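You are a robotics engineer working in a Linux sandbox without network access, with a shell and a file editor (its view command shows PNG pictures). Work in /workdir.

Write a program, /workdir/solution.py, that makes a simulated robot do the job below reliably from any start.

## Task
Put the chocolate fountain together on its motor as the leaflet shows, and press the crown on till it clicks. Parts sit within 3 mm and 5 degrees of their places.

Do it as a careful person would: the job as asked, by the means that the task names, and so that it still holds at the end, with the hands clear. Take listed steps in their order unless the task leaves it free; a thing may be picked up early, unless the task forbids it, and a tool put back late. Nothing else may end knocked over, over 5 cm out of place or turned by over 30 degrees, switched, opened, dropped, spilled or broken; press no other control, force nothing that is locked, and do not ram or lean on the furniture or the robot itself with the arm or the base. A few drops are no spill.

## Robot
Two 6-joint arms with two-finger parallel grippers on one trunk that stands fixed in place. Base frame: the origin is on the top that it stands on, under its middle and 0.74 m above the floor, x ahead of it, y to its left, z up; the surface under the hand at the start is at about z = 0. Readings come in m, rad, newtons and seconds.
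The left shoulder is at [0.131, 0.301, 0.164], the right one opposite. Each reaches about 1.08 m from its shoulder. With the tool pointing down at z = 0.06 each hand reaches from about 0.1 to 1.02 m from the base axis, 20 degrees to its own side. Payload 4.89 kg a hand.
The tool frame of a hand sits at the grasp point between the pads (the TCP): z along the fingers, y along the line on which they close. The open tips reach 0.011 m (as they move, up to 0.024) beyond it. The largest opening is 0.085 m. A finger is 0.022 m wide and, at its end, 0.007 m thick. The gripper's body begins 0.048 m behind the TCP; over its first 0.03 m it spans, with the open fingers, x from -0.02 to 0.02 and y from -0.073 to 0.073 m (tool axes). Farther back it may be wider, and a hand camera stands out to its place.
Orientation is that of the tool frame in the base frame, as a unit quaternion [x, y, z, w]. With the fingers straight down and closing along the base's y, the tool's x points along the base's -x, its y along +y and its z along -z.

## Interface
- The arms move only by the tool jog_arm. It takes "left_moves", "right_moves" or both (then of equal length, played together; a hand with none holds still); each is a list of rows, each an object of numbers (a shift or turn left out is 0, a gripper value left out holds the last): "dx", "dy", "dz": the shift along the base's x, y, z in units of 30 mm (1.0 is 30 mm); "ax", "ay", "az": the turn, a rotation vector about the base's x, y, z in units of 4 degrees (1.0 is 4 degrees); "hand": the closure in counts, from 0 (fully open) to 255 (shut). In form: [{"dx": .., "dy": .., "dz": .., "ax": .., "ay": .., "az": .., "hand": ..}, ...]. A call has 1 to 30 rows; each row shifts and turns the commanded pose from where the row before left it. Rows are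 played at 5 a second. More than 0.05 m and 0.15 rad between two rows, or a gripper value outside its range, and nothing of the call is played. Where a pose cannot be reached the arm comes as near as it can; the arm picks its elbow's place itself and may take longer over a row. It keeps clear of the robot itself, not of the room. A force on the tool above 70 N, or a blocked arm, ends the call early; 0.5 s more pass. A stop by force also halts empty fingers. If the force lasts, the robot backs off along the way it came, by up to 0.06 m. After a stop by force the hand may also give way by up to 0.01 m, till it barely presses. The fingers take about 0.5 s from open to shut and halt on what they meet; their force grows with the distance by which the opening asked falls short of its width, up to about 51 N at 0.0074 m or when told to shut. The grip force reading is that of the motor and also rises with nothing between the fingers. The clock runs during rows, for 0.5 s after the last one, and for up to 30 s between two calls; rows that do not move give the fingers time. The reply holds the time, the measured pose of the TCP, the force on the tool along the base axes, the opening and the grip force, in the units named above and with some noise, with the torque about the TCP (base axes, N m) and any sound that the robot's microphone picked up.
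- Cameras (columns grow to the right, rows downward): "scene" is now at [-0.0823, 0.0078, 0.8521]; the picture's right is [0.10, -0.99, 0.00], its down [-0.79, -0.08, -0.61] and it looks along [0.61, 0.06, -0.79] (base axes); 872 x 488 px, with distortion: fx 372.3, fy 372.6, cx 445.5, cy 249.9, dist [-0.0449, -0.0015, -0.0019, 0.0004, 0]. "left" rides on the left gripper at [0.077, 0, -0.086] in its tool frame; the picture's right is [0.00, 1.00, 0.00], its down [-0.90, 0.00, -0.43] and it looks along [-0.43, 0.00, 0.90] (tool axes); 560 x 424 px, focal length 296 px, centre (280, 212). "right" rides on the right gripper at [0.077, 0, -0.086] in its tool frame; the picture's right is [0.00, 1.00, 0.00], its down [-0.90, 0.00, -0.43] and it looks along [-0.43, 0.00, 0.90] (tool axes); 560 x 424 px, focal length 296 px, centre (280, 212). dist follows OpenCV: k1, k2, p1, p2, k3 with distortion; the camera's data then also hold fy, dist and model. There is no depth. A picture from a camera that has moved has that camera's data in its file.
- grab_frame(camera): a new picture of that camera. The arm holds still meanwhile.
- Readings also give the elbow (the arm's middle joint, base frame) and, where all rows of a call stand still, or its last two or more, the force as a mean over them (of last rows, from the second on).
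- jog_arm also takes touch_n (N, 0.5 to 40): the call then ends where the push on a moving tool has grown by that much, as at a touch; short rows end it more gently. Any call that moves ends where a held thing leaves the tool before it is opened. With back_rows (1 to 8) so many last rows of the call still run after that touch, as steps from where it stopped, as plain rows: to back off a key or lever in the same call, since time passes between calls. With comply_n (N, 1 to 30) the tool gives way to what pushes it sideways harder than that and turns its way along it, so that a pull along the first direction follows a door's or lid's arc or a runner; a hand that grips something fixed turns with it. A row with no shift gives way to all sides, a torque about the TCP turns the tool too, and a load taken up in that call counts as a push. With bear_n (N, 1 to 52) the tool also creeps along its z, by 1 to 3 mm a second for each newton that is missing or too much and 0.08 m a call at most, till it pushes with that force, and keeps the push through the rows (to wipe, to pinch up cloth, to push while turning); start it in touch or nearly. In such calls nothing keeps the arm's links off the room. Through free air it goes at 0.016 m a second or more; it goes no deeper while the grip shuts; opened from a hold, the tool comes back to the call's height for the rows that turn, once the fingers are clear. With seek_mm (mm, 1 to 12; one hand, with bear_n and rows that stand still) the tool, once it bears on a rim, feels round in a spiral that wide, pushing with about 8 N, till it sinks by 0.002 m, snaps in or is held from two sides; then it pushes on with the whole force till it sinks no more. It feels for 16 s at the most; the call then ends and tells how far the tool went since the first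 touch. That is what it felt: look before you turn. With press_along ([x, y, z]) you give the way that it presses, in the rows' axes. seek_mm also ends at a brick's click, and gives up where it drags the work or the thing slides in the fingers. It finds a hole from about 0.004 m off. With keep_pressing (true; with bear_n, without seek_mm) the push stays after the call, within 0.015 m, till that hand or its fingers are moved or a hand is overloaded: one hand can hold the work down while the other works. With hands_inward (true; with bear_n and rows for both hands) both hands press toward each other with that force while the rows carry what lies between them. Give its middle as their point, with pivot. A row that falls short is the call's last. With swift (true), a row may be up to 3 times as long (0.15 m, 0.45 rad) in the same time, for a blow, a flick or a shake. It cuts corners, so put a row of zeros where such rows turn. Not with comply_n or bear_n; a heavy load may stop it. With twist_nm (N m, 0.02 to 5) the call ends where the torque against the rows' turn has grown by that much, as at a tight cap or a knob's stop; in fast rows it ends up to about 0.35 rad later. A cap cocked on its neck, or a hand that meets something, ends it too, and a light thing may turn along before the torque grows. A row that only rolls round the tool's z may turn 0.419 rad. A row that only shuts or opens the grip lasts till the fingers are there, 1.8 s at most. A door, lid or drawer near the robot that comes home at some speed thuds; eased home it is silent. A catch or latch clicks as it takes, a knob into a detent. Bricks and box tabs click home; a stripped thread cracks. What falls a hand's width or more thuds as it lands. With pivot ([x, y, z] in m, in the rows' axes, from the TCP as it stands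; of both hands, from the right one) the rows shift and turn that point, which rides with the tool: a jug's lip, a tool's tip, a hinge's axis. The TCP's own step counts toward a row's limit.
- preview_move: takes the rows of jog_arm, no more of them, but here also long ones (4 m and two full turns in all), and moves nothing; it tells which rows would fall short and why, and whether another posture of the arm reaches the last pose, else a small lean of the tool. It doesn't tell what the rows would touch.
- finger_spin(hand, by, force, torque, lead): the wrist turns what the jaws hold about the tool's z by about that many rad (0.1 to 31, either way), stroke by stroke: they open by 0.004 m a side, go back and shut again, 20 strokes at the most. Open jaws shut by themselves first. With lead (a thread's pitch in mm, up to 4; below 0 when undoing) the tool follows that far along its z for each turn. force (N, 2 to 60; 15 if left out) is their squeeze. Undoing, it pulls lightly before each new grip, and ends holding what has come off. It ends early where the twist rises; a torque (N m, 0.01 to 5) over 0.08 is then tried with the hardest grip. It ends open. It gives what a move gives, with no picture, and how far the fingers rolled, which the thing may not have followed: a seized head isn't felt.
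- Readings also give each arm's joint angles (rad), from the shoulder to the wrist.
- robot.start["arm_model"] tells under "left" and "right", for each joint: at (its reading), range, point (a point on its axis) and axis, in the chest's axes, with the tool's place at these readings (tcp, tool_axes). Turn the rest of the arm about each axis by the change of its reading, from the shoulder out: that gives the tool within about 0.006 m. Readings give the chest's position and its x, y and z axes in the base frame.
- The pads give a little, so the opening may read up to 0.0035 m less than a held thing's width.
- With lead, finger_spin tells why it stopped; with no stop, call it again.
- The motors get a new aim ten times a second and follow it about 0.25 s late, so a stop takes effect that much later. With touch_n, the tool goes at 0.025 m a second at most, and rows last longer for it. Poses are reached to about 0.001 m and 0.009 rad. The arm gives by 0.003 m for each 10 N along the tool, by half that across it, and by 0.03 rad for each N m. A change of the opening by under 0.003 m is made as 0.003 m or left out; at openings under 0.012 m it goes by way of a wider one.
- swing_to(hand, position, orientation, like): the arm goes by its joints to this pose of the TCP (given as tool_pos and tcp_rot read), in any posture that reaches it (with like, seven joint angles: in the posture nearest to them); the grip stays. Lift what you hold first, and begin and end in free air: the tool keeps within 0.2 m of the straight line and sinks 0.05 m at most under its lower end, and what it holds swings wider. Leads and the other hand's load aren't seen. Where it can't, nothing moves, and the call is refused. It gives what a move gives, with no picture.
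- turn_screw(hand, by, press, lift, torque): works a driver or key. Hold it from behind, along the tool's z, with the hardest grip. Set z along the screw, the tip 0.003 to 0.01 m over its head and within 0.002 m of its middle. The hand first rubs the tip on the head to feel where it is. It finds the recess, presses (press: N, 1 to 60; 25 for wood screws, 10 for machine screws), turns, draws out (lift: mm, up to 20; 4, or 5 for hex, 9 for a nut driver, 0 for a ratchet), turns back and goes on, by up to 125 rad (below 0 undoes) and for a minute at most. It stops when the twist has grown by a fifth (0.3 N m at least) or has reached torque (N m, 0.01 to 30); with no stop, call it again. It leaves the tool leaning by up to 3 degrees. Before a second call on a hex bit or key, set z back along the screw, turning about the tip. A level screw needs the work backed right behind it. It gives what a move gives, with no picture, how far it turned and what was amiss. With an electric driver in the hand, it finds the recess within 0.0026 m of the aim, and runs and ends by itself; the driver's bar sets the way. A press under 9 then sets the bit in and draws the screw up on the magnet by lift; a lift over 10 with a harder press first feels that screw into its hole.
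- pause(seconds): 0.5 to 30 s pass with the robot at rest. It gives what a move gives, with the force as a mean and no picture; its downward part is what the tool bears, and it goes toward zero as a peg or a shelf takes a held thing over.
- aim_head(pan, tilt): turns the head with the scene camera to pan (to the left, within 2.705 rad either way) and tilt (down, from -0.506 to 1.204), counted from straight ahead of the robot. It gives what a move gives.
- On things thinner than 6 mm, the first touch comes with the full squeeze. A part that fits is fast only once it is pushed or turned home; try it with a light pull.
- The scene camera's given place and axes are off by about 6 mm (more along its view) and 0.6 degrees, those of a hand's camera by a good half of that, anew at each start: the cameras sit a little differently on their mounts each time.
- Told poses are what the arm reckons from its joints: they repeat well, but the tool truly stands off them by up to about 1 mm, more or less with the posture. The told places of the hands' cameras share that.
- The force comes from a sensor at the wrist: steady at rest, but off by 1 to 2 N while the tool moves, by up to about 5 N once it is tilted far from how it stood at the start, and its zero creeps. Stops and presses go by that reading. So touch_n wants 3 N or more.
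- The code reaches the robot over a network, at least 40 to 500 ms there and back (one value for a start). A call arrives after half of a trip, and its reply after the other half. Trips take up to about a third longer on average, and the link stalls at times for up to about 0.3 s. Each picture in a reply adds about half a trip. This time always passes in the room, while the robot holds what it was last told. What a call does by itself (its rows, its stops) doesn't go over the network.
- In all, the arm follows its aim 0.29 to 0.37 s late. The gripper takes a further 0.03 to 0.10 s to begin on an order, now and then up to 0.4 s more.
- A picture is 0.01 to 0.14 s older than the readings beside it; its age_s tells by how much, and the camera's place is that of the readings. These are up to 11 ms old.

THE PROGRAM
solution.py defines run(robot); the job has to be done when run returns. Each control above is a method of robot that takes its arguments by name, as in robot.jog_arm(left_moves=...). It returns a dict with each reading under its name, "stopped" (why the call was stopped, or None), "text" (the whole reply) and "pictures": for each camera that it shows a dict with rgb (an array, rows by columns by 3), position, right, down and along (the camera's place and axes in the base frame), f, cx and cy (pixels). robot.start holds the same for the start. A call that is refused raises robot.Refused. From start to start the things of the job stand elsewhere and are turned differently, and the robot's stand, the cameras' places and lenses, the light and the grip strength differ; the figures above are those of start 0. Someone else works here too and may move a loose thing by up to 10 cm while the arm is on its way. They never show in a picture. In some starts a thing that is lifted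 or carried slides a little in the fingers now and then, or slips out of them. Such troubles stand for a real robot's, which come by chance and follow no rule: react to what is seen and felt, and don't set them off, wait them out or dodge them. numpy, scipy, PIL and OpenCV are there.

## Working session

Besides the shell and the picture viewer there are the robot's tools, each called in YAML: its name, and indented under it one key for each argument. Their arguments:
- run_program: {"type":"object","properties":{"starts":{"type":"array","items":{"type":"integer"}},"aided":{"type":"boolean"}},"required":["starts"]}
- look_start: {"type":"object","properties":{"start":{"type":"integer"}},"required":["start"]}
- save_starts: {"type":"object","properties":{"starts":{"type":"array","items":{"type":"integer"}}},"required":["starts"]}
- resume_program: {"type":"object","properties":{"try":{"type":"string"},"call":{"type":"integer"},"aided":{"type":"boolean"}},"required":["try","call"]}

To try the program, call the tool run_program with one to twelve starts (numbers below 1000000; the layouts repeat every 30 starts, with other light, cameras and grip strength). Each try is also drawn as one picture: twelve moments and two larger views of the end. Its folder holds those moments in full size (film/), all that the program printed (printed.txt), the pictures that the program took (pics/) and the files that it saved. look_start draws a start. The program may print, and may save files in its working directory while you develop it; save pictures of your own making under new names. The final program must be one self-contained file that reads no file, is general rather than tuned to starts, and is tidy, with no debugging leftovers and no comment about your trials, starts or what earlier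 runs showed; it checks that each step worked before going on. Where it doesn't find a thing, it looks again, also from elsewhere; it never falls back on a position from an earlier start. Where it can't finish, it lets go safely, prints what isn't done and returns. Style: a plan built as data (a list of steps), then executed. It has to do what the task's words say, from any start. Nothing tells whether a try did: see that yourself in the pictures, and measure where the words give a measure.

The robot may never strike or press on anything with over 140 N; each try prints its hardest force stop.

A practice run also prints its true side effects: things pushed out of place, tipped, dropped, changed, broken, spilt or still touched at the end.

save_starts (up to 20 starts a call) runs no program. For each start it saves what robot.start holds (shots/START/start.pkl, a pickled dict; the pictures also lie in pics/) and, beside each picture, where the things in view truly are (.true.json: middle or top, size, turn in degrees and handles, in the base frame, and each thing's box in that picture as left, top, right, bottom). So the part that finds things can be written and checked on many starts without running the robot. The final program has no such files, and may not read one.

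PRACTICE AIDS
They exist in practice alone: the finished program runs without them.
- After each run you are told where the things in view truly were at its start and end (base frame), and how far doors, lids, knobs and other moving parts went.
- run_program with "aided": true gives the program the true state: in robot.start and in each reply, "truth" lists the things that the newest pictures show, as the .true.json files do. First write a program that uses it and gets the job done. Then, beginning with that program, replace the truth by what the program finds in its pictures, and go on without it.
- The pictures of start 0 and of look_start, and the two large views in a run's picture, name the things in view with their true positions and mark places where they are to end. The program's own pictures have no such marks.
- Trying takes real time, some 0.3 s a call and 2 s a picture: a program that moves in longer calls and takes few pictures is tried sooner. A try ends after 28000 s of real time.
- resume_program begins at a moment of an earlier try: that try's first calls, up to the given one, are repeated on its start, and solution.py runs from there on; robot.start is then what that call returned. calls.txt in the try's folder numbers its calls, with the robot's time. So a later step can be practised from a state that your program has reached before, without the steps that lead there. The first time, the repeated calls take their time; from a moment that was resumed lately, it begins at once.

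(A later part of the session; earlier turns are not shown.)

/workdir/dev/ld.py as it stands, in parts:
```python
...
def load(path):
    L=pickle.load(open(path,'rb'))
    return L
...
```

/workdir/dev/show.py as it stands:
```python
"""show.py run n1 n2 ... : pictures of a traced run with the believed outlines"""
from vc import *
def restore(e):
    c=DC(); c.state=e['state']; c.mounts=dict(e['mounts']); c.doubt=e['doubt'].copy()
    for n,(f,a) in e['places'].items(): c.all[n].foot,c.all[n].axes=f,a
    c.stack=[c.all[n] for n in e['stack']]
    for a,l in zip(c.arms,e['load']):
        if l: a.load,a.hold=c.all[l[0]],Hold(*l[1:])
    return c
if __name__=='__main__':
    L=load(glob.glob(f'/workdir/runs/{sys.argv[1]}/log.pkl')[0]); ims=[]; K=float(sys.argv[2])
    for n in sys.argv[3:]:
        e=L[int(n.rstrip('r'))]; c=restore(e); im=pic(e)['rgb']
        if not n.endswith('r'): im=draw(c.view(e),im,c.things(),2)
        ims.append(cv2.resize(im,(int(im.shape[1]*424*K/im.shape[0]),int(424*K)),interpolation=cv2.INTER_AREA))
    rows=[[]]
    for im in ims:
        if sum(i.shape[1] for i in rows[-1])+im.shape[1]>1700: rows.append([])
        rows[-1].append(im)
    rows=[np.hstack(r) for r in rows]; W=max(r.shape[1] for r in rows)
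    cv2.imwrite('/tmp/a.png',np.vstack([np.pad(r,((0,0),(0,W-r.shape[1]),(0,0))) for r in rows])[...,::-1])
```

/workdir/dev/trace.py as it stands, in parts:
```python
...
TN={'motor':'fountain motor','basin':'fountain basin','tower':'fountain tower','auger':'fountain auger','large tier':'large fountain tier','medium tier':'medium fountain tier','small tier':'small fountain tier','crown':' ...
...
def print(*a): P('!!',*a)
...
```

```bash
cd /workdir; cat > dev/inj.py <<'E'
from show import *
import re
for d in sorted(glob.glob(f'/workdir/runs/{sys.argv[1]}_*')):
    T=open(d+'/trace.txt').read().splitlines(); L=load(d+'/log.pkl'); print(d[-12:],T[-1])
    marks=[i for i,l in enumerate(T) if 'INJECT' in l]
    for i,j in zip(marks,marks[1:]+[len(T)]):
        l=T[i]; name=re.search(r'INJECT ([a-z ]+?) \d',l)[1]; t=float(l.split()[0]); after=[e for e in L if e['state']['time_s']>t+.5]
        a=after[min(3,len(after)-1)]['T'][TN[name]]; m=np.array(after[0]['T']['fountain motor']['centre']); c=np.array(a['centre'])
        seg=T[i:j]; g=sum(' grasp ' in x and name in x for x in seg)
        odd=[x.split(': ')[-1].split('!! ')[-1][:48] for x in seg if '!!' in x and 'slipped' not in x and 'together' not in x and 'Not done' not in x]
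        print(f'  {t:.0f}',l.split('INJECT ')[1],'->',a['centre'],'r %.0f'%(np.hypot(*(c-m)[:2])*1e3),'tilt',a['tilt'],'grasps',g,{o:odd.count(o) for o in odd} or '')
E
cd dev; python inj.py 027
```

```text
027_start200  1503 END cpu 715 188 pictures
  78 basin 4 [ 484.  -151.4   85. ] from stack 178 -> [0.47, -0.162, 0.028] r 187 tilt 0 grasps 1 
  196 tower 9 [539.1 -87.7  84.7] from stack 131 -> [0.553, -0.094, 0.083] r 144 tilt 0 grasps 1 
  328 auger 17 [459.8 -61.5 263.4] from stack 89 -> [0.431, -0.169, 0.017] r 198 tilt 90 grasps 1 
  496 large tier 4 [401.9 403.8  40.4] from stack 385 -> [0.418, 0.403, 0.026] r 382 tilt 0 grasps 1 
  651 medium tier 5 [560.9 171.3 111.1] from stack 168 -> [0.556, 0.171, 0.026] r 168 tilt 0 grasps 2 {'the medium tier is not where it was': 1}
  874 small tier 17 [461.4  81.4 289.1] from stack 57 -> [0.348, 0.256, 0.032] r 262 tilt 110 grasps 0 {'small tier': 2}
027_start201  1224 END cpu 333 179 pictures
  80 basin 9 [514.5 -50.6 104.4] from stack 79 -> [0.514, -0.085, 0.042] r 113 tilt 22 grasps 1 
  227 tower 10 [ 488.1 -138.9   91. ] from stack 170 -> [0.493, -0.154, 0.083] r 183 tilt 0 grasps 1 
  354 auger 21 [493.7 -16.3 259. ] from stack 51 -> [0.461, 0.054, 0.108] r 59 tilt 78 grasps 2 {'the auger is not where it was': 1}
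  616 large tier 6 [459.5 285.3  84.3] from stack 263 -> [0.452, 0.315, 0.026] r 294 tilt 0 grasps 1 
  749 medium tier 14 [522.4 162.  234.4] from stack 133 -> [0.525, 0.168, 0.026] r 140 tilt 0 grasps 1 
  876 small tier 14 [472.3  80.3 279. ] from stack 69 -> [0.432, 0.129, 0.026] r 130 tilt 180 grasps 2 
  1092 crown 18 [470.3 172.8 242.1] from stack 152 -> [0.465, 0.173, 0.022] r 153 tilt 0 grasps 1 
027_start202  1910 END cpu 975 246 pictures
  78 basin 16 [505.5  31.5 165.6] from stack 88 -> [0.468, 0.024, 0.039] r 123 tilt 16 grasps 1 {'the tower is not where it was': 2}
  884 tower 10 [480.8  -4.6 112.1] from stack 131 -> [0.479, -0.001, 0.083] r 129 tilt 0 grasps 1 
  1023 auger 20 [512.6  36.5 234. ] from stack 81 -> [0.421, 0.19, 0.017] r 183 tilt 90 grasps 2 
  1276 large tier 16 [528.9 150.8 289.2] from stack 77 -> [0.514, 0.173, 0.033] r 103 tilt 159 grasps 3 {'the right arm has no free way': 1}
  1539 medium tier 8 [482.4 228.3 113.5] from stack 168 -> [0.479, 0.231, 0.026] r 171 tilt 0 grasps 1 
  1658 small tier 8 [454.  135.4 197.1] from stack 131 -> [0.448, 0.137, 0.026] r 134 tilt 0 grasps 1 
  1781 crown 16 [491.2 180.2 137.2] from stack 124 -> [0.486, 0.184, 0.022] r 130 tilt 0 grasps 1 
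027_start203  1290 END cpu 800 164 pictures
  76 basin 0 [ 485.6 -199.1   39.5] from stack 201 -> [0.485, -0.225, 0.028] r 227 tilt 0 grasps 1 
  190 tower 15 [ 514.2 -134.3  140.7] from stack 132 -> [0.516, -0.13, 0.083] r 128 tilt 0 grasps 1 
  314 auger 3 [ 535.2 -261.2   76.6] from stack 257 -> [0.484, -0.22, 0.017] r 222 tilt 90 grasps 2 
  543 large tier 13 [435.5 159.4 237.5] from stack 195 -> [0.43, 0.202, 0.044] r 232 tilt 18 grasps 0 {'large tier': 2}
027_start204   933 END cpu 1779 105 pictures
  76 basin 7 [ 543.3 -206.7   99.4] from stack 133 -> [0.538, -0.219, 0.028] r 146 tilt 0 grasps 1 
  188 tower 18 [ 568.8 -118.9  131.7] from stack 54 -> [0.414, -0.282, 0.028] r 275 tilt 95 grasps 1 {'tower': 2}
027_start205  1540 END cpu 1455 171 pictures
  73 basin 9 [482.7 -35.4 113.5] from stack 36 -> [0.479, -0.102, 0.051] r 102 tilt 41 grasps 1 
  229 tower 13 [ 458.  -130.2  141.2] from stack 132 -> [0.46, -0.128, 0.083] r 130 tilt 0 grasps 1 
  350 auger 14 [480.2 -74.7 202.3] from stack 75 -> [0.42, 0.003, 0.108] r 61 tilt 76 grasps 2 {'the fingers met something on their way to the au': 1}
  607 large tier 9 [437.  203.7 182.5] from stack 207 -> [0.464, 0.211, 0.041] r 212 tilt 15 grasps 0 {'large tier, small tier': 2}
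027_start206   849 END cpu 113 122 pictures
  150 basin 2 [ 473.1 -101.1   81.2] from stack 151 -> [0.507, -0.11, 0.028] r 174 tilt 0 grasps 1 {'The basin does not go down to its seat as it is ': 8, 'there is no place to set the basin down': 8}
027_start207  1255 END cpu 212 161 pictures
  90 basin 4 [ 474.4 -137.6   44.6] from stack 170 -> [0.476, -0.168, 0.028] r 198 tilt 0 grasps 1 
  241 tower 7 [ 504.3 -106.2   27.5] from stack 133 -> [0.516, -0.139, 0.083] r 163 tilt 0 grasps 1 
  413 auger 14 [460.3 -95.1  67.5] from stack 139 -> [0.463, -0.094, 0.093] r 134 tilt 0 grasps 1 
  581 large tier 5 [446.8 205.9  52.5] from stack 202 -> [0.448, 0.234, 0.026] r 226 tilt 0 grasps 1 
  737 medium tier 17 [459.5 180.3 256.1] from stack 173 -> [0.461, 0.183, 0.026] r 174 tilt 0 grasps 1 
  884 small tier 10 [485.6  98.6 269.2] from stack 88 -> [0.497, 0.258, 0.026] r 237 tilt 0 grasps 1 
  1102 crown 14 [419.4 113.3  53.5] from stack 144 -> [0.418, 0.104, 0.022] r 137 tilt 0 grasps 1 
```

```bash
cd /workdir && awk '$1>=186' runs/027_start204/trace.txt | cut -c1-170 | head -30; echo; awk '$1>=60' runs/027_start206/trace.txt | cut -c1-170 | head -50; echo;  awk '$1>=76 && $1<890' runs/027_start202/trace.txt | cut -c1-150 | head -40
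```

```text
  188   INJECT tower 18 [ 568.8 -118.9  131.7] from stack 54
  195   MOVED small fountain tier [0.425, -0.116, 0.026] [0.424, -0.108, 0.026] 0
  197 !! Trouble in the step 'put the tower on the basin': the tower slipped out of the fingers
  200 == find all things cpu 61
  266   fit v36 tower 0.46/317 err [-0.3  0.4 -0.3] tilt 94.5/95 0.46 0.46 0.44 0.41
  316   fit v40 tower 0.54/558 err [-0.5  0.1 -1.8] tilt 94.9/95 
  316 == put the tower on the basin cpu 199
  321   grasp left tower [ -5.8 -20.8 -29. ] axis [-98.3  16.3  -8.6]
  329   fit v44 tower 0.75/426 err [ 0.2  1.2 -1.5] tilt 94.9/95 
  332   fit v45 tower 0.75/550 err [-0.1  1.6 -1.2] tilt 94.9/95 
  335   fit v46 tower 0.70/740 err [-0.2  1.4 -1.1] tilt 94.8/95 
  340   set_down left [520.1 139.3   8. ] axis [  0.   0. 100.]
  354   STOP stopped in row 22 (left hand): the held thing left the tool; the commanded pose is now the measured 
  354 !! Trouble in the step 'put the tower on the basin': the tower slipped out of the fingers
  362 == find all things cpu 212
  382   fit v47 tower 0.42/511 err [-1.6 -0.6  1.1] tilt 94.8/100 0.42 0.36 0.23 0.20
  419   fit v51 tower 0.41/619 err [-1.6 -0.6  1.1] tilt 94.8/100 
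  470   fit v55 tower 0.50/98 err [-102.6  -48.4    2.5] tilt 94.0/100 0.50 0.49 0.47 0.46
  523   fit v59 tower 0.22/108 err [-102.6  -48.4    2.5] tilt 94.0/100 
  630 !! Trouble in the step 'find all things': not found: tower
  630 == find all things cpu 1011
  682   fit v76 tower 0.45/513 err [-1.1 -0.6  1.2] tilt 94.9/100 0.45 0.44 0.36 0.31
  719   fit v80 tower 0.42/622 err [-1.1 -0.6  1.2] tilt 94.9/100 
  769   fit v84 tower 0.49/148 err [-97.5 -47.2   3.4] tilt 89.9/100 0.49 0.47 0.45 0.44
  826   fit v88 tower 0.29/229 err [-97.5 -47.2   3.4] tilt 89.9/100 
  933 !! Trouble in the step 'find all things': not found: tower
  933 !! Not done: find all things; put the tower on the basin; put the auger on the tower; put the large tier on the tower; put the medium tier on the tower; put the sma
  933 END cpu 1779 105 pictures

   66   fit v7 motor 0.46/766 err [ 2.6  4.3 -0.2] tilt 0.2/0 
   66   grasp left basin [-40.    0.1  -0. ] axis [ -0.1  -0.  100. ]
   68   fit v8 basin 0.34/823 err [1.  3.  0.3] tilt 0.1/0 
   71   fit v9 basin 0.31/994 err [1.  3.  0.3] tilt 0.1/0 
   71 !! Trouble in the step 'put the basin on the motor': the basin is not where it was
   78 == find all things cpu 42
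  101   fit v10 basin 0.71/2027 err [ 0.2  0.8 -0. ] tilt 0.0/0 0.72 0.71 0.71 0.71
  132   fit v14 basin 0.75/2107 err [0.1 0.7 0. ] tilt 0.0/0 
  132 == put the basin on the motor cpu 47
  138   fit v18 motor 0.47/769 err [ 2.5  3.9 -0.3] tilt 0.2/0 
  138   grasp left basin [-40.   0.  -0.] axis [ -0.  -0. 100.]
  140   fit v19 basin 0.35/873 err [1.3 6.6 0.8] tilt 0.0/0 
  143   fit v20 basin 0.29/995 err [1.8 6.3 1.1] tilt 0.0/0 
  146   fit v21 basin 0.31/929 err [2.2 5.9 1.3] tilt 0.0/0 
  150   INJECT basin 2 [ 473.1 -101.1   81.2] from stack 151
  156 !! Trouble in the step 'put the basin on the motor': the basin slipped out of the fingers
  164 == find all things cpu 50
  187   fit v22 basin 0.76/1870 err [-0.1  0.7  0.1] tilt 0.0/0 0.76 0.76 0.28 0.28
  213   fit v26 basin 0.74/2285 err [0.  0.8 0. ] tilt 0.0/0 
  213 == put the basin on the motor cpu 54
  220   fit v30 motor 0.50/768 err [ 2.7  4.3 -0.7] tilt 0.2/0 
  220   grasp left basin [-40.   0.  -0.] axis [ -0.  -0. 100.]
  223   fit v31 basin 0.36/874 err [1.2 6.8 0.8] tilt 0.0/0 
  226   fit v32 basin 0.30/993 err [1.7 6.7 1.2] tilt 0.0/0 
  229   fit v33 basin 0.34/923 err [2.1 6.3 1.4] tilt 0.0/0 
  240   fit v35 leaflet 0.82/306 err [-2.2  5.8  2. ] tilt 0.1/0 
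  240   fit v34 basin 0.27/887 err [ 2.6 -0.4 -0.9] tilt 2.9/0 0.27 0.21
  242 !! The basin does not go down to its seat as it is held; it is set aside and taken anew.
  242 !! Trouble in the step 'put the basin on the motor': there is no place to set the basin down
  246 == put the basin on the motor cpu 59
  251   fit v37 leaflet 0.82/306 err [-2.1  5.6  2. ] tilt 0.1/0 
  251   fit v36 basin 0.21/907 err [-1.9  1.2  1.1] tilt 0.3/0 0.22 0.21
  253 !! The basin does not go down to its seat as it is held; it is set aside and taken anew.
  253 !! Trouble in the step 'put the basin on the motor': there is no place to set the basin down
  258 == put the basin on the motor cpu 62
  262   fit v39 leaflet 0.82/306 err [-2.1  5.4  1.9] tilt 0.1/0 
  262   fit v38 basin 0.21/913 err [-1.8  0.7  1.7] tilt 0.9/0 0.22 0.21
  262   fit v38 motor 0.52/106 err [ 3.   3.9 -0.9] tilt 0.2/0 
  267   fit v40 basin 0.29/892 err [ 0.6 -0.1  0.6] tilt 1.7/1 0.29 0.23
  274   touch [-0.  -0.3 13.1] [ 0.   0.4 -1.4]
  275   fit v41 basin 0.30/885 err [ 1.1 -0.3  0.3] tilt 0.4/2 0.30 0.28
  279   touch [-0.3  0.5 13.3] [-0.1  0.3 -1.5]
  280   fit v42 basin 0.29/886 err [ 0.9 -0.2  0.2] tilt 0.4/3 0.29 0.28
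  284   touch [-0.3  0.4 13.4] [-0.1  0.3 -1.4]
  285   fit v43 basin 0.30/888 err [ 0.6 -0.2  0.3] tilt 0.3/3 0.30 0.22
  293   touch [ 1.7 -0.4 13.5] [-0.2  0.4 -1.1]
  294   fit v44 basin 0.30/890 err [ 0.7 -0.1  0.2] tilt 0.2/3 0.30 0.28
  301   touch [ 0.   0.6 13.8] [ 0.4  0.3 -1.7]
  302   fit v45 basin 0.30/887 err [0.9 0.2 0.7] tilt 0.3/2 0.30 0.28
  306   touch [-0.7 -0.7 12.2] [ 0.4 -0.1 -1.1]

   78   INJECT basin 16 [505.5  31.5 165.6] from stack 88
   87   MOVED fountain tower [0.473, -0.058, 0.083] [0.497, -0.181, 0.028] 95
   88 !! Trouble in the step 'put the basin on the motor': the basin slipped out of the fingers
   94 == find all things cpu 48
  112   fit v11 basin 0.63/2174 err [-1.2  1.2  0.4] tilt 16.8/16 0.63 0.63 0.58 0.58
  165   fit v15 basin 0.66/2456 err [-1.3  1.1  0.3] tilt 16.8/16 
  212   fit v19 tower 0.42/398 err [-4.4 -1.2 -6.3] tilt 89.9/95 0.42 0.36 0.36 0.35
  263   fit v23 tower 0.29/503 err [-4.4 -1.2 -6.3] tilt 89.9/95 
  316   fit v27 tower 0.42/266 err [-1.4 -1.3 -7.3] tilt 93.9/95 0.42 0.42 0.42 0.41
  366   fit v31 tower 0.42/504 err [-0.8 -0.9 -6.2] tilt 93.6/95 
  366 == put the basin on the motor cpu 419
  373   fit v35 motor 0.60/691 err [-1.2  0.8 -0.6] tilt 0.1/0 
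  373   grasp left basin [  2.5   8.5 -14.5] axis [-24.2 -15.7  95.7]
  374   fit v36 basin 0.68/931 err [-1.5  0.8  0.1] tilt 16.8/16 
  378   fit v37 basin 0.62/1115 err [-1.6  1.  -0. ] tilt 16.7/16 
  380   fit v38 basin 0.64/1071 err [-1.4  0.8 -0.2] tilt 16.7/16 
  390   fit v40 leaflet 0.77/313 err [-1.   1.4  1.6] tilt 0.3/0 
  390   fit v39 basin 0.70/1060 err [-1.2 -0.2 -0.3] tilt 0.1/0 0.70 0.70
  390   fit v39 motor 0.44/138 err [-0.7  0.6 -0.5] tilt 0.1/0 
  397   fit v41 basin 0.70/1061 err [-1.3  0.  -0.3] tilt 0.2/0 0.70 0.70
  408   touch [-0.9 -0.1  0.3] [-0.3 -0.6 -1.3]
  411   fit v42 basin+ 0.65/1242 err [-0.2  0.8 -0.4] tilt 0.0/0 
  411   fit v42 basin 0.68/959 err [-0.2  0.8 -0.4] tilt 0.1/0 
  411 == put the tower on the basin cpu 423
  415   grasp left tower [ 85.8 -10.4 -28.3] axis [-10.6 -99.2  -6.2]
  418   fit v44 tower 0.36/427 err [ 2.   3.6 -6.3] tilt 93.6/95 
  421   fit v45 tower 0.25/564 err [ 2.   3.6 -6.3] tilt 93.6/95 
  421 !! Trouble in the step 'put the tower on the basin': the tower is not where it was
  428 == find all things cpu 425
  452   fit v46 tower 0.49/476 err [-0.2 -0.1 -4.8] tilt 92.2/95 0.49 0.46 0.46 0.33
  486   fit v50 tower 0.44/507 err [-0.2 -0.1 -4.8] tilt 92.2/95 
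  533   fit v54 tower 0.39/395 err [-4.2 -0.6 -6.4] tilt 90.0/95 0.39 0.39 0.39 0.38
  583   fit v58 tower 0.32/507 err [-4.2 -0.6 -6.4] tilt 90.0/95 
  635   fit v62 tower 0.40/266 err [-2.1 -1.3 -7.4] tilt 93.9/95 0.41 0.40 0.40 0.39
  686   fit v66 tower 0.44/503 err [-0.9 -0.9 -6.4] tilt 93.7/95 
  686 == put the tower on the basin cpu 724
  689   grasp left tower [ 85.8 -10.4 -28.5] axis [-10.7 -99.2  -6.5]
  694   fit v70 tower 0.35/422 err [ 2.1  3.9 -6.4] tilt 93.8/95 
  697   fit v71 tower 0.26/570 err [ 2.1  3.9 -6.4] tilt 93.8/95 
  697 !! Trouble in the step 'put the tower on the basin': the tower is not where it was
```

```bash
cd /workdir; ls; ls src dev runs | head -100; wc -l src/*
```

```text
dev
pics
runs
shots
solution.py
src
start0
tab.py
dev:
base.py
build.py
cal0.pkl
carry.py
feas.py
fit0.py
fit1.py
g.py
g2.py
inj.py
inject.py
job_aided.py
kin.py
ksim.py
lay.py
ld.py
lf.py
old
probe1.py
prof.py
resume.py
show.py
slips.py
stats.py
sum.py
t1.py
t10.py
t11.py
t12.py
t13.py
t14.py
t15.py
t16.py
t17.py
t18.py
t19.py
t2.py
t20.py
t21.py
t22.py
t23.py
t24.py
t25.py
t26.py
t27.py
t28.py
t29.py
t3.py
t30.py
t31.py
t4.py
t5.py
t6.py
t7.py
t8.py
t9.py
trace.py
v10.py
vc.py

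runs:
002_start1
004_start0
005_start0
006_start0
007_start0
008_start0
009_start0
010_start0
011_start1
011_start2
011_start3
011_start4
011_start5
011_start6
012_start20
012_start24
012_start26
012_start27
012_start7
012_start9
013_start0
014_start41
014_start42
014_start43
014_start44
014_start45
014_start46
014_start50
014_start54
014_start56
014_start57
015_start44
015_start46
015_start50
015_start54
016_start68
016_start70
016_start71
  270 src/1_shapes.py
  377 src/2_arms.py
  181 src/3_sight.py
  293 src/4_cell.py
  156 src/5_handling.py
  390 src/6_job.py
 1667 total
```

```bash
cd /workdir; cat src/1_shapes.py src/2_*.py
```

```text
"""Put a chocolate fountain together on its motor and press the crown on.

The parts are solids of revolution. They are found and followed by fitting their outlines to the
edges in the pictures, and every move is checked against a model of the arms and the things around.
Lengths are in metres and angles in radians unless a name or a comment says otherwise.
"""
from contextlib import suppress
from copy import copy
from dataclasses import dataclass

import cv2
import numpy as np
from scipy.spatial.transform import Rotation

MM = 0.001
DEG = np.pi / 180
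SIDES = ("left", "right")
UP = np.array([0.0, 0.0, 1.0])
TABLE = np.array([(0.02, -0.66), (0.86, 0.66)])  # the corners of an area that takes in the table
BOARD = 0.008  # the thickness of the board that the parts stand on
SURE = 0.45  # the match with the pictures, from 0 to 1, above which a thing counts as found
STILL_THERE = 0.32  # the match above which it counts as seen where it was expected


class Trouble(Exception):
    """Something did not work as planned."""


# ---------------------------------------------------------------------------------------------
# The things

OUTLINES = {  # (radius, height) in mm: outward along the foot, up the outside, down the inside
    "motor": [(0, 0), (68, 0), (60, 53), (57, 56), (57, 60), (53, 64), (49, 64), (45.5, 60), (45.5, 56),
              (4, 56), (4, 67), (0, 68)],
    "basin": [(4.8, 0), (44.5, 0), (44.5, 8), (84, 37), (84, 40), (81, 40), (42, 14), (26.5, 14),
              (26.5, 36), (24, 36), (22, 34), (22, 14), (4.8, 14)],
    "tower": [(11, 0), (21.5, 0), (21.5, 54), (19, 54), (19, 84), (16.5, 84), (16.5, 113), (14, 113),
              (14, 148.5), (13, 150), (11, 150)],
    "auger": [(0, 0), (6.4, 0), (6.4, 5), (4.6, 6), (4.6, 150), (6.4, 151), (6.4, 170), (0, 170)],
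    "large tier": [(59, 0), (62, 0), (47, 12), (24, 21), (24, 36), (19.5, 36), (19.5, 18)],
    "medium tier": [(48, 0), (51, 0), (39, 12), (21.5, 21), (21.5, 36), (17, 36), (17, 18)],
    "small tier": [(38, 0), (41, 0), (31.5, 12), (19, 21), (19, 36), (14.5, 36), (14.5, 18)],
    "crown": [(16.5, 0), (18.5, 0), (19, 16), (24, 28), (21, 28), (15, 16), (11, 16), (11, 12), (14.5, 12),
              (14.5, 2)],
    "stand": [(0, 0), (36, 0), (36, 36), (12.3, 36), (10.7, 34), (10.7, 4), (0, 4)],
}


def unit(v):
    return v / (np.linalg.norm(v, axis=-1, keepdims=True) + 1e-12)


def dot(a, b):
    return np.sum(a * b, axis=-1)


def turn(vector):
    """The rotation matrices of an array of rotation vectors."""
    vector = np.asarray(vector, float)
    return Rotation.from_rotvec(vector.reshape(-1, 3)).as_matrix().reshape(vector.shape + (3,))


def turn_between(a, b):
    """The shortest rotation that takes the direction a to the direction b."""
    normal = np.cross(a, b)
    return turn(unit(normal) * np.arctan2(np.linalg.norm(normal), a @ b))


def around(radius, height, angle):
    return np.stack(np.broadcast_arrays(radius * np.cos(angle), radius * np.sin(angle), height), -1)


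def polygon_gap(points, corners):
    """Distance of points in a plane from a convex, counter-clockwise polygon; below 0 inside it."""
    sides = np.roll(corners, -1, 0) - corners
    x, y = (points[..., i, None] - corners[:, i] for i in (0, 1))
    along = np.clip((x * sides[:, 0] + y * sides[:, 1]) / dot(sides, sides), 0, 1)
    gap = np.sqrt(((x - along * sides[:, 0]) ** 2 + (y - along * sides[:, 1]) ** 2).min(-1))
    return np.where((sides[:, 0] * y - sides[:, 1] * x > 0).all(-1), -gap, gap)


def behind_balls(points, eye, centres, radii, skip=0.0):
    """Which points are hidden from the eye by one of the balls that lie farther off than skip."""
    rays = unit(points - eye)
    along = rays @ (centres - eye).T
    aside = dot(centres - eye, centres - eye) - along ** 2
    return ((aside < radii ** 2) & (along > 0) & (along < dot(points - eye, rays)[:, None] - skip)).any(1)


def behind_block(points, eye, normals, offsets):
    """Which points are hidden from the eye by the convex block where normals . x <= offsets."""
    outside, rate = points @ normals.T - offsets, unit(eye - points) @ normals.T + 1e-9
    reach = -outside / rate
    enter, leave = np.where(rate < 0, reach, 0).max(1), np.where(rate > 0, reach, 9).min(1)
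    return leave > enter.clip(MM)


class Thing:
    """Something with a known shape and a believed place: the middle of its foot, and its axes."""

    blur = 0.8  # how many pixels its edges may be off while it is searched for
    spins = [0]  # the turns about its axis, in degrees, at which a guess for it is tried

    def __init__(self, name):
        self.name, self.foot, self.axes = name, None, np.eye(3)
        self.first_foot, self.last_place, self.least = None, None, STILL_THERE

    @property
    def axis(self):
        return self.axes[:, 2]

    def point(self, height):
        return self.foot + height * self.axis

    def local(self, points):
        return (points - self.foot) @ self.axes

    def at(self, foot, axes):
        """The same thing, imagined at another place."""
        twin = copy(self)
        twin.foot, twin.axes = foot, axes
        return twin

    def over(self, spot, axes, height):
        """The same thing, imagined with its middle over a spot and its foot at this height."""
        return self.at(np.append(spot[:2] - self.height / 2 * axes[:2, 2], height), axes)

    def edges(self, eye, spacing):
        """Points on the edges that the eye would see, and their tangents."""
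        points, tangents = self.local_edges(self.local(eye), spacing)
        points = self.foot + points @ self.axes.T
        seen = ~self.hides(points, eye)
        return points[seen], tangents[seen] @ self.axes.T


class Part(Thing):
    """A solid of revolution."""

    def __init__(self, name):
        super().__init__(name)
        self.was_set_down = False
        self.outline = np.array(OUTLINES[name]) * MM
        self.height = self.outline[:, 1].max()
        self.radius = self.outline[:, 0].max()
        self.sides = np.roll(self.outline, -1, 0) - self.outline
        self.normals = unit(self.sides[:, ::-1] * [1, -1])
        rising = self.normals[:, 0] > 0.999
        self.ledges = np.roll(rising, 1) & np.roll(rising, -1) & (np.linalg.norm(self.sides, axis=1) < 3 * MM)
        radii, heights = (self.outline + np.linspace(0.05, 0.95, 10)[:, None, None] * self.sides).T
        self.balance = np.average(heights, weights=radii ** 2 * self.sides[:, 1:])  # the centre of mass's height
        section = np.vstack([self.outline, self.outline * [-1, 1]])
        self.hull = section[cv2.convexHull(np.float32(section / MM), returnPoints=False)[:, 0]]

    def gap(self, points):
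        local = self.local(points)
        return polygon_gap(np.stack([np.hypot(local[..., 0], local[..., 1]), local[..., 2]], -1), self.hull)

    def skin(self, foot, axes, step=0.03):
        """Points all over the outside, about a step apart, were the part at this place."""
        rings = []
        for a, b in zip(self.hull, np.roll(self.hull, -1, 0)):
            for radius, height in np.linspace(a, b, int(np.linalg.norm(b - a) / step) + 1, endpoint=False):
                if radius >= 0:
                    rings.append(around(radius, height, np.linspace(0, 2 * np.pi, int(7.5 * radius / step) + 4)))
        return foot + np.vstack(rings) @ axes.T

    def span(self):
        """The heights of the part's lowest and highest points."""
        heights = self.foot[2] + self.hull @ (np.hypot(*self.axis[:2]), self.axis[2])
        return heights.min(), heights.max()

    def local_edges(self, eye, spacing):
        counts = np.ceil(2 * np.pi * self.outline[:, 0] / spacing).astype(int)
        if unit(eye - self.height / 2 * UP)[2] < 0.3:
            counts[self.ledges | np.roll(self.ledges, 1)] = 0  # a narrow ledge shows only from above
        angles = 2 * np.pi * np.concatenate([np.arange(count) / max(count, 1) for count in counts])
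        points = [around(*np.repeat(self.outline, counts, 0).T, angles)]
        tangents = [around(1, 0, angles + np.pi / 2)]
        for (radius, height), side, (outward, upward) in zip(self.outline, self.sides, self.normals):
            count = int(np.linalg.norm(side) / spacing)
            if count and radius and outward > 0.1:
                cosine = (radius - upward * (eye[2] - height) / outward) / (np.hypot(*eye[:2]) + 1e-9)
                if abs(cosine) < 1:
                    share = (np.arange(count) + 0.5) / count
                    for angle in np.arctan2(eye[1], eye[0]) + np.arccos(cosine) * np.array([1, -1]):
                        points.append(around(radius + share * side[0], height + share * side[1], angle))
                        tangents.append(np.tile(around(*unit(side), angle), (count, 1)))
        return np.vstack(points), np.vstack(tangents)

    def hides(self, points, eye):
        """Which points the part hides from the eye: each ray is cut with each cone of the outline."""
        start, ray = self.local(points)[:, None], (unit(eye - points) @ self.axes)[:, None]
        outward, upward = self.normals.T
        level = dot(self.normals, self.outline) - upward * start[..., 2]
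        a = outward ** 2 * dot(ray[..., :2], ray[..., :2]) - (upward * ray[..., 2]) ** 2 + 1e-15
        b = outward ** 2 * dot(start[..., :2], ray[..., :2]) + level * upward * ray[..., 2]
        c = outward ** 2 * dot(start[..., :2], start[..., :2]) - level ** 2
        reach = (np.array([1, -1])[:, None, None] * np.sqrt((b * b - a * c).clip(0)) - b) / a
        x, y, z = (start[..., i] + reach * ray[..., i] for i in range(3))
        radial, axial = np.hypot(x, y) - self.outline[:, 0], z - self.outline[:, 1]
        share = (radial * self.sides[:, 0] + axial * self.sides[:, 1]) / dot(self.sides, self.sides)
        on_cone = (np.abs(radial * outward + axial * upward) < 1e-6) & (share >= 0) & (share <= 1)
        return (on_cone & (reach > 0.7 * MM)).any((0, 2))


class Auger(Part):
    """A shaft with a round flight wound about it."""

    PITCH = 16.2 * MM
    spins = range(0, 360, 30)

    def __init__(self, name):
        super().__init__(name)
        self.radius = 9 * MM
        self.hull = np.array([(9, 0), (9, 170), (-9, 170), (-9, 0)]) * MM

    @staticmethod
    def flight(spacing):
        turns = np.arange(0, 8, spacing / 0.048)
        return (around(7 * MM, 10 * MM + Auger.PITCH * turns, 2 * np.pi * turns),
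                unit(around(7 * MM, Auger.PITCH / (2 * np.pi), 2 * np.pi * (turns + 0.25))))

    def look_alikes(self):
        """Places (foot, axes) at which the flight looks much the same: slid by a pitch, or end for end."""
        return [(self.point(height + turns * self.PITCH), self.axes @ flip) for turns in (0, -1, 1)
                for height, flip in ((0, np.eye(3)), (20 * MM + 8 * self.PITCH, np.diag([1, -1, -1])))]

    def local_edges(self, eye, spacing):
        points, tangents = super().local_edges(eye, spacing)
        middle, along = self.flight(spacing)
        aside = 2.3 * MM * unit(np.cross(along, eye - middle))
        return np.vstack([points, middle + aside, middle - aside]), np.vstack([tangents, along, along])

    def hides(self, points, eye):
        flight = behind_balls(self.local(points), self.local(eye), self.flight(2 * MM)[0], 2.1 * MM, 2.5 * MM)
        return flight | super().hides(points, eye)


class Leaflet(Thing):
    """The standing leaflet, a leaning sheet whose printed face looks along its x."""

    height, radius, blur, spins = 0.265, 0.24, 2.0, range(-3, 4)
    PRISMS = [(np.array([(0.0965, 0), (-0.058, 0.265), (0.094, 0)]), 0.21),  # the sheet: section, half length
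              (np.array([(0.094, 0), (-0.045, 0.24), (-0.09, 0)]), 0.128)]  # the props behind it

    def gap(self, points):
        local, gaps = self.local(points), []
        for section, half in self.PRISMS:
            across, beyond = polygon_gap(local[..., ::2], section), np.abs(local[..., 1]) - half
            gaps.append(np.where((across > 0) & (beyond > 0), np.hypot(across, beyond), np.maximum(across, beyond)))
        return np.min(gaps, 0)

    def local_edges(self, eye, spacing):
        half = np.array([0, 0.21, 0])
        front, top, back = np.array([(0.0965, 0, 0.0013), (-0.059, 0, 0.266), (-0.0965, 0, 0.0013)])
        lines = [(middle - half, middle + half) for middle in (front, top, back)]
        lines += [(front + end, far + end) for far in (top, back) for end in (half, -half)]
        points = [np.linspace(a, b, int(np.linalg.norm(b - a) / spacing) + 2)[1:-1] for a, b in lines]
        return np.vstack(points), np.repeat([unit(b - a) for a, b in lines], [len(p) for p in points], 0)

    def hides(self, points, eye):
        hidden = np.zeros(len(points), bool)
        for section, half in self.PRISMS:
            normals = unit((np.roll(section, -1, 0) - section)[:, ::-1] * [1, -1])
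            hidden |= behind_block(self.local(points), self.local(eye),
                                   np.vstack([np.insert(normals, 1, 0, 1), [(0, 1, 0), (0, -1, 0)]]),
                                   np.append(dot(normals, section), [half, half]))
        return hidden


# ---------------------------------------------------------------------------------------------
# The arms. A pose is (x, y, z, heading, lean, pitch): with the last three at 0 the fingers point
# down and the hand's camera looks ahead; a pitch above 0 brings the camera over the fingers.

DOWN = np.diag([-1.0, 1.0, -1.0])
OPEN = 0.0853
PAD = 0.008  # how far behind the finger tips a part is gripped
CAMERA = np.array([0.077, 0.0, -0.086])
HEADINGS = np.arange(-180, 180, 10) * DEG
SHOULDER = np.array([0.06, -0.42, 0.164])  # of the right arm; the left one is its mirror image
SHOULDER_BALLS, INNER_BALLS, LINK_BALLS = slice(13), slice(32), slice(3, 48)
OUTER_BALLS, HAND_BALLS, FINGER_BALLS = slice(46, None), slice(48, None), slice(48, 56)


def pose_axes(pose):
    return turn(pose[..., 3, None] * UP) @ turn(pose[..., [4, 5, 5]] * [1, 1, 0]) @ DOWN


def make_pose(position, axes):
    spin = (axes @ DOWN).reshape(-1, 3, 3)
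    heading = np.arctan2(spin[:, 1, 0] - spin[:, 0, 1], spin[:, 0, 0] + spin[:, 1, 1])
    swing = Rotation.from_matrix(turn(-heading[:, None] * UP) @ spin).as_rotvec()[:, :2]
    angles = np.column_stack([heading, swing]).reshape(axes.shape[:-1])
    return np.concatenate(np.broadcast_arrays(position, angles), -1)


def pitched(headings, pitch):
    """Tool axes for each of the headings."""
    return turn(np.asarray(headings)[..., None] * UP) @ turn([0, pitch, 0]) @ DOWN


def shifted(pose, shift):
    return np.concatenate([pose[..., :3] + shift, pose[..., 3:]], -1)


def backed_off(pose, distance):
    return shifted(pose, -distance * pose_axes(pose)[..., 2])


def finger_tip(width):
    """How far the finger tips reach beyond the TCP at this opening."""
    return np.sqrt(0.0571 ** 2 - (width / 2 - 0.0049) ** 2) - 0.0325


def hand_balls(width):
    """Balls (x, y, z, radius) that cover the gripper and its camera, in the tool frame."""
< truncated lines 317-365 >
...0, np.cumsum(np.linalg.norm(np.diff(way, axis=0) * [1, 1, 1, 0.1, 0.1, 0.1], axis=1)))


def plain_ways(start, goal):
    """Ways that go over the top at some height, and ways that keep level and change height on the spot."""
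    ways = [np.array([start, shifted(start, UP * max(height - start[2], 0)),
                      shifted(goal, UP * max(height - goal[2], 0)), goal])
            for height in min(start[2], goal[2]) + np.arange(0, 0.4, 0.04)]
    return ways + [np.array([start, *(shifted(middle, UP * (end[2] - middle[2])) for end in (start, goal)), goal])
                   for middle in np.linspace(start, goal, 8)[1:-1]]


def low_ways(start, goal):
    """Ways that keep at the start's height, curve round to some side of the goal and rise there."""
    ways, apart = [], start - goal
    for radius in (0.13, 0.17, 0.22):
        for swing in np.arange(-150, 151, 25) * DEG:
            way = goal + np.outer([1, 0.6, 0.3, 0.15, 0], apart)
            reach = np.array([max(1.25 * radius, (np.hypot(*apart[:2]) + radius) / 2), radius, radius])
            bearing = np.arctan2(apart[1], apart[0]) + swing * np.array([0.5, 1, 1])
            way[1:4, :3] = goal[:3] + around(reach, np.array([apart[2], apart[2], 0.015]), bearing)
            ways.append(way)
    return ways


def exposure(points):
    """A measure of how easily a thing that fell at these points would leave the table."""
    return np.exp(-np.abs(points[:, None, :2] - TABLE) / 0.1).sum((1, 2))


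@dataclass
class Hold:
    """How a part lies in a hand: its foot and axes in the tool frame, and the opening that it takes."""
    foot: np.ndarray
    axes: np.ndarray
    width: float

    def poses(self, foot, axes):
        """The poses, from all round the part's axis, that go with this place of the part."""
        tool = axes @ turn(HEADINGS[:, None] * UP) @ self.axes.T
        return make_pose(foot - tool @ self.foot, tool)

    def nearest(self, foot, axis, pose):
        """The pose that goes with this foot and axis of the part and is turned least from the given one."""
        tool = pose_axes(pose)
        tool = turn_between(tool @ self.axes[:, 2], axis) @ tool
        return make_pose(foot - tool @ self.foot, tool)


class Arm:
    """One arm: its readings, what it holds, and moves that keep clear of everything known."""

    def __init__(self, cell, side):
        self.cell, self.side, self.outward = cell, side, 1 if side == "left" else -1
        self.load = self.hold = None
        self.snags = []  # poses that did not work out in the present step
        self.daring = 0  # the share of its margin to the leaflet that the shoulder gives up in that step

    def reading(self, name):
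        return np.array(self.cell.state[f"{self.side}_{name}"])

    @property
    def other(self):
        return self.cell.arms[1 - SIDES.index(self.side)]

    @property
    def position(self):
        return self.reading("tool_pos")

    @property
    def axes(self):
        return Rotation.from_quat(self.reading("tcp_rot")).as_matrix()

    @property
    def pose(self):
        return make_pose(self.position, self.axes)

    @property
    def width(self):
        return float(self.reading("gripper_width"))

    def attach(self, part, width):
        """From now on the part rides with the hand, placed as it is believed to be now."""
        self.load, self.hold = part, Hold((part.foot - self.position) @ self.axes, self.axes.T @ part.axes, width)

    def carry_load(self):
        if self.load:
            self.load.foot, self.load.axes = self.position + self.axes @ self.hold.foot, self.axes @ self.hold.axes

    def balls(self, poses, width=None, cargo=None):
        """Joint angles, and the balls of the links, the hand and its cargo of points, at these poses."""
        axes = pose_axes(poses)
        joints, centres, radii = arm_model(self.side, poses[..., :3], axes)
        hand = hand_balls(self.width if width is None else width)
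        if cargo is not None:
            hand = np.vstack([hand, np.column_stack([cargo, np.full(len(cargo), 0.004)])])
        hand_centres = poses[..., None, :3] + hand[:, :3] @ np.swapaxes(axes, -1, -2)
        return joints, np.concatenate([centres, hand_centres], -2), np.concatenate([radii, hand[:, 3]])

    def cargo(self):
        return self.load.skin(self.hold.foot, self.hold.axes) if self.load else None

    def shoulder_room(self, pan):
        """The room that the leaflet leaves the shoulder's flat cap on its way to these angles."""
        if self.cell.leaflet.foot is None:
            return 0.02 - np.abs(pan - self.reading("joint angles")[0])
        pans = np.linspace(-1.6, 1.6, 129)
        rim = around(0.052, 0.19, np.arange(8) * np.pi / 4)[:, [0, 2, 1]] @ np.swapaxes(turn(pans[:, None] * UP), 1, 2)
        gaps = self.cell.leaflet.gap((SHOULDER + rim) * [1, -self.outward, 1]).min(-1) - 0.03 * (1 - self.daring)
        now = np.abs(pans - self.reading("joint angles")[0]).argmin()
        worst = np.concatenate([np.minimum.accumulate(gaps[now::-1])[:0:-1], np.minimum.accumulate(gaps[now:])])
        return np.interp(pan, pans, np.where(worst < gaps[now], worst, gaps))

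    def room(self, poses, width=None, cargo=None, touching=(), alone=False):
        """The room to spare at each pose, below 0 if too tight or out of reach; fingers may be touching things."""
        joints, centres, radii = self.balls(poses, width, cargo)
        pan, _, bend, _, flex, roll = np.moveaxis(joints, -1, 0)
        heights = centres[..., 2] - radii
        floor = np.clip(min([thing.span()[0] for thing in touching], default=BOARD), 0, BOARD)
        spare = [0.1 * (bend - 0.3), 0.1 * (2.7 - bend), 0.1 * (1.25 - np.abs(flex - np.pi / 2)),
                 0.2 * (2.95 - np.abs(roll)), 0.2 * (1.6 - np.abs(pan)), self.shoulder_room(pan),
                 heights[..., LINK_BALLS].min(-1) - 0.025, 4 * (heights[..., HAND_BALLS].min(-1) - floor),
                 np.hypot(centres[..., 0] + 0.05, centres[..., 1]).min(-1) - 0.17,
                 ball_gap(centres[..., OUTER_BALLS, :], radii[OUTER_BALLS],
                          centres[..., INNER_BALLS, :], radii[INNER_BALLS]) - 0.02]
        for thing in self.cell.obstacles():
            if thing is not self.load:
                near = np.linalg.norm(centres - thing.foot, axis=-1) < np.hypot(thing.radius, thing.height) + 0.12
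                gaps = np.full(near.shape, 0.2)
                gaps[near] = thing.gap(centres[near])
                gaps -= radii
                gaps[..., SHOULDER_BALLS] += 0.008 * self.daring
                if thing in touching:
                    spare.append(4 * np.delete(gaps, FINGER_BALLS, -1).min(-1))
                else:
                    spare.append(gaps.min(-1) - 0.008)
        if not alone:
            other_balls = self.other.balls(self.other.pose, cargo=self.other.cargo())[1:]
            spare.append(ball_gap(centres, radii, *other_balls) - 0.04)
        return np.min(spare, 0)

    def route(self, goal):
        """Corner poses of a short and roomy way to the goal, or None; the best ways are varied at random.

        A load is kept low while it is far out on the table, where a fall could take it over the edge.
        """
        start, cargo = self.pose, self.cargo()
        ends = [goal + [0, 0, 0, 2 * np.pi * turns, 0, 0] for turns in (0, -1, 1)]
        goal = min(ends, key=lambda end: np.abs(np.diff(self.balls(np.linspace(start, end, 40))[0][:, 5])).sum())
        ends = np.array([start, goal])
        at_ends = self.room(ends, cargo=cargo)
        if at_ends[1] < -0.008:
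            return None

        def judge(way):
            lengths = way_lengths(way)
            marks = np.linspace(0, lengths[-1], int(lengths[-1] / 0.018) + 2)
            path = np.column_stack([np.interp(marks, lengths, values) for values in way.T])
            possible = (at_ends - 0.002 + 0.1 * np.linalg.norm(path[:, None, :3] - ends[:, :3], axis=-1)).min(1)
            room, jump = self.room(path, cargo=cargo), np.abs(np.diff(self.balls(path)[0], axis=0)).max() > 0.6
            lack = (possible.clip(None, 0.014) - room).clip(0)
            free = not jump and np.all(room >= possible.clip(None, -0.003))
            cost = lengths[-1] + 60 * lack.max() + 90 * lack.mean() + 4 * jump + 3 * (not free)
            if self.load:
                fall = np.abs(path[:, 2] - ends[:, 2].min()).clip(0, 0.15) + 0.01
                cost += 600 * lengths[-1] * np.mean(fall * exposure(path[:, :3] + pose_axes(path) @ self.hold.foot))
            return cost, lack.max(), free, way

        ways = plain_ways(start, goal) + (low_ways(start, goal) if self.load else [])
        random, judged = np.random.default_rng(0), [judge(ends)]
        for generation in range(40):
            _, lack, free, way = judged[0]
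            if free and lack < 0.0002 * generation + 1e-6 and generation != 1 and (generation > 8 or not self.load):
                break
            judged = sorted(judged + [judge(way) for way in ways], key=lambda verdict: verdict[0])[:5]
            parents = [verdict[3] for verdict in judged if len(verdict[3]) > 2] + [np.linspace(start, goal, 4)]
            ways = [parents[number % len(parents)].copy() for number in range(30)]
            spreads = [0.1, 0.1, 0.08, 0.4] + [0.25 * (not free)] * 2
            for inner in (way[1:-1] for way in ways):
                inner += random.normal(size=inner.shape) * spreads * random.choice([0.15, 0.5, 1.2], (len(inner), 1))
        return judged[0][3] if judged[0][2] else None

    def jog(self, rows, **options):
        """Play rows; tells whether they ended early. A hard stop or a lost load is trouble."""
        stopped = self.cell.note(self.cell.robot.jog_arm(**{f"{self.side}_moves": rows}, **options))["stopped"]
        if self.dropped():
            raise Trouble(f"the {self.load.name} slipped out of the fingers")
        if stopped and "as was asked" not in stopped and "held thing" not in stopped:
            raise Trouble(f"the {self.side} arm was stopped: {stopped}")
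        return stopped

    def dropped(self):
        return self.load is not None and self.width < self.hold.width - 0.006

    def follow(self, corners, step, **options):
        """Go along straight pieces, with a still row at each corner; tells why it stopped early, if it did."""
        path = np.vstack([path_between(start, end, step) for start, end in zip(corners, corners[1:])])
        axes = pose_axes(path)
        shifts = np.diff(path[:, :3], axis=0) / 0.03
        turns = Rotation.from_matrix(axes[1:] @ np.swapaxes(axes[:-1], 1, 2)).as_rotvec() / (4 * DEG)
        rows = [dict(zip(("dx", "dy", "dz", "ax", "ay", "az"), row)) for row in np.hstack([shifts, turns]).tolist()]
        for first in range(0, len(rows), 30):
            if stopped := self.jog(rows[first:first + 30], **options):
                return stopped
        return ""

    def unwound(self, pose):
        """The same pose, with its heading within half a turn of the present one."""
        return pose + 2 * np.pi * np.round((self.pose[3] - pose[3]) / (2 * np.pi)) * np.eye(6)[3]

    def slide(self, goal, step=0.015, **options):
        """Go straight to a pose near by; tells whether a touch ended the move."""
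        for _ in range(3):
            stopped = self.follow([self.pose, self.unwound(goal)], step, **options)
            if "held thing" not in stopped:
                return bool(stopped)
        raise Trouble(f"the {self.side} arm was stopped: {stopped}")

    def try_travel(self, goal):
        """Go to a pose by a free way; tells whether there was one."""
        for _ in range(3):
            way = self.route(goal)
            if way is None:
                break
            self.follow(way, 0.03 if self.load else 0.045)
            if np.linalg.norm(self.position - goal[:3]) < 0.01:
                return True
        return False

    def travel(self, goal, *onward):
        """Go to a pose, with the other arm clear of it and of the poses that will follow."""
        self.other.make_way([goal, *onward])
        if not self.try_travel(goal):
            self.snags.append(goal)
            raise Trouble(f"the {self.side} arm has no free way")

    def open_to(self, width):
        self.jog([{"hand": float(np.clip((OPEN - width) / 0.0003353, 0, 255))}, {}])

    def let_go(self):
        """Open the fingers and back away; a finger under the part is tipped first, so that the part slides off."""
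        self.load = None
        self.open_to(self.hold.width + 0.02)
        if abs(self.axes[2, 1]) > 0.7:
            tipped = turn(60 * DEG * unit(np.cross(UP, self.axes[:, 2]))) @ self.axes
            self.retreat(make_pose(self.position, tipped))
        self.retreat(backed_off(self.pose, 0.07))

    def retreat(self, goal):
        """Go as much of the straight way to a pose as the room allows."""
        path = path_between(self.pose, self.unwound(goal), 0.01)
        close = [part for part in self.cell.parts.values() if part.foot is not None and part.gap(self.position) < 0.03]
        room = self.room(path, touching=close)
        self.slide(path[np.sum(np.minimum.accumulate(room) > min(room[0], 0) - 0.008) - 1], 0.01)

    def look_at(self, target, distance, heading, pitch=0):
        """A picture of a point from about this distance and direction, or None if the arm can't get there."""
        axes = np.concatenate([pitched(HEADINGS, angle * DEG) for angle in (0, -20, 25, 50, 80)])
        poses = make_pose(target - axes @ (CAMERA + distance * np.array([-0.237, 0, 0.972])), axes)
        room = self.room(poses, alone=True)
        merit = 40 * room.clip(None, 0.012) + 0.2 * np.cos(poses[:, 3] - heading) - 0.15 * np.abs(poses[:, 5] - pitch)
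        for best in np.argsort(-merit)[:4]:
            if room[best] > 0:
                self.other.make_way([poses[best]])
                if self.try_travel(poses[best]):
                    return self.cell.view(self.side)
        return None

    def make_way(self, poses):
        """Stand well clear of these poses of the other arm and out of the head camera's sight."""
        _, centres, radii = self.other.balls(np.array([self.other.pose, *poses]))
        centres, radii = centres[:, ::2].reshape(-1, 3), np.tile(radii[::2], len(centres))
        spots = np.array([self.pose] + [(x, self.outward * y, z, 0, 0, 0) for x in (0.25, 0.4, 0.55, 0.7, 0.85)
                                        for y in (0.2, 0.28, 0.4, 0.55, 0.68) for z in (0.33, 0.45, 0.6, 0.75)])
        apart = ball_gap(*self.balls(spots)[1:], centres, radii)
        merit = (8 * self.room(spots).clip(None, 0.02) + 4 * apart.clip(None, 0.06) + apart.clip(None, 0.16)
                 + 0.1 * np.abs(spots[:, 1]) - 0.02 * np.linalg.norm(spots[:, :3] - self.position, axis=1))
        merit[0] += 0.02
        for best in np.argsort(-merit)[:4]:
            if best == 0 or self.try_travel(spots[best]):
                break
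```

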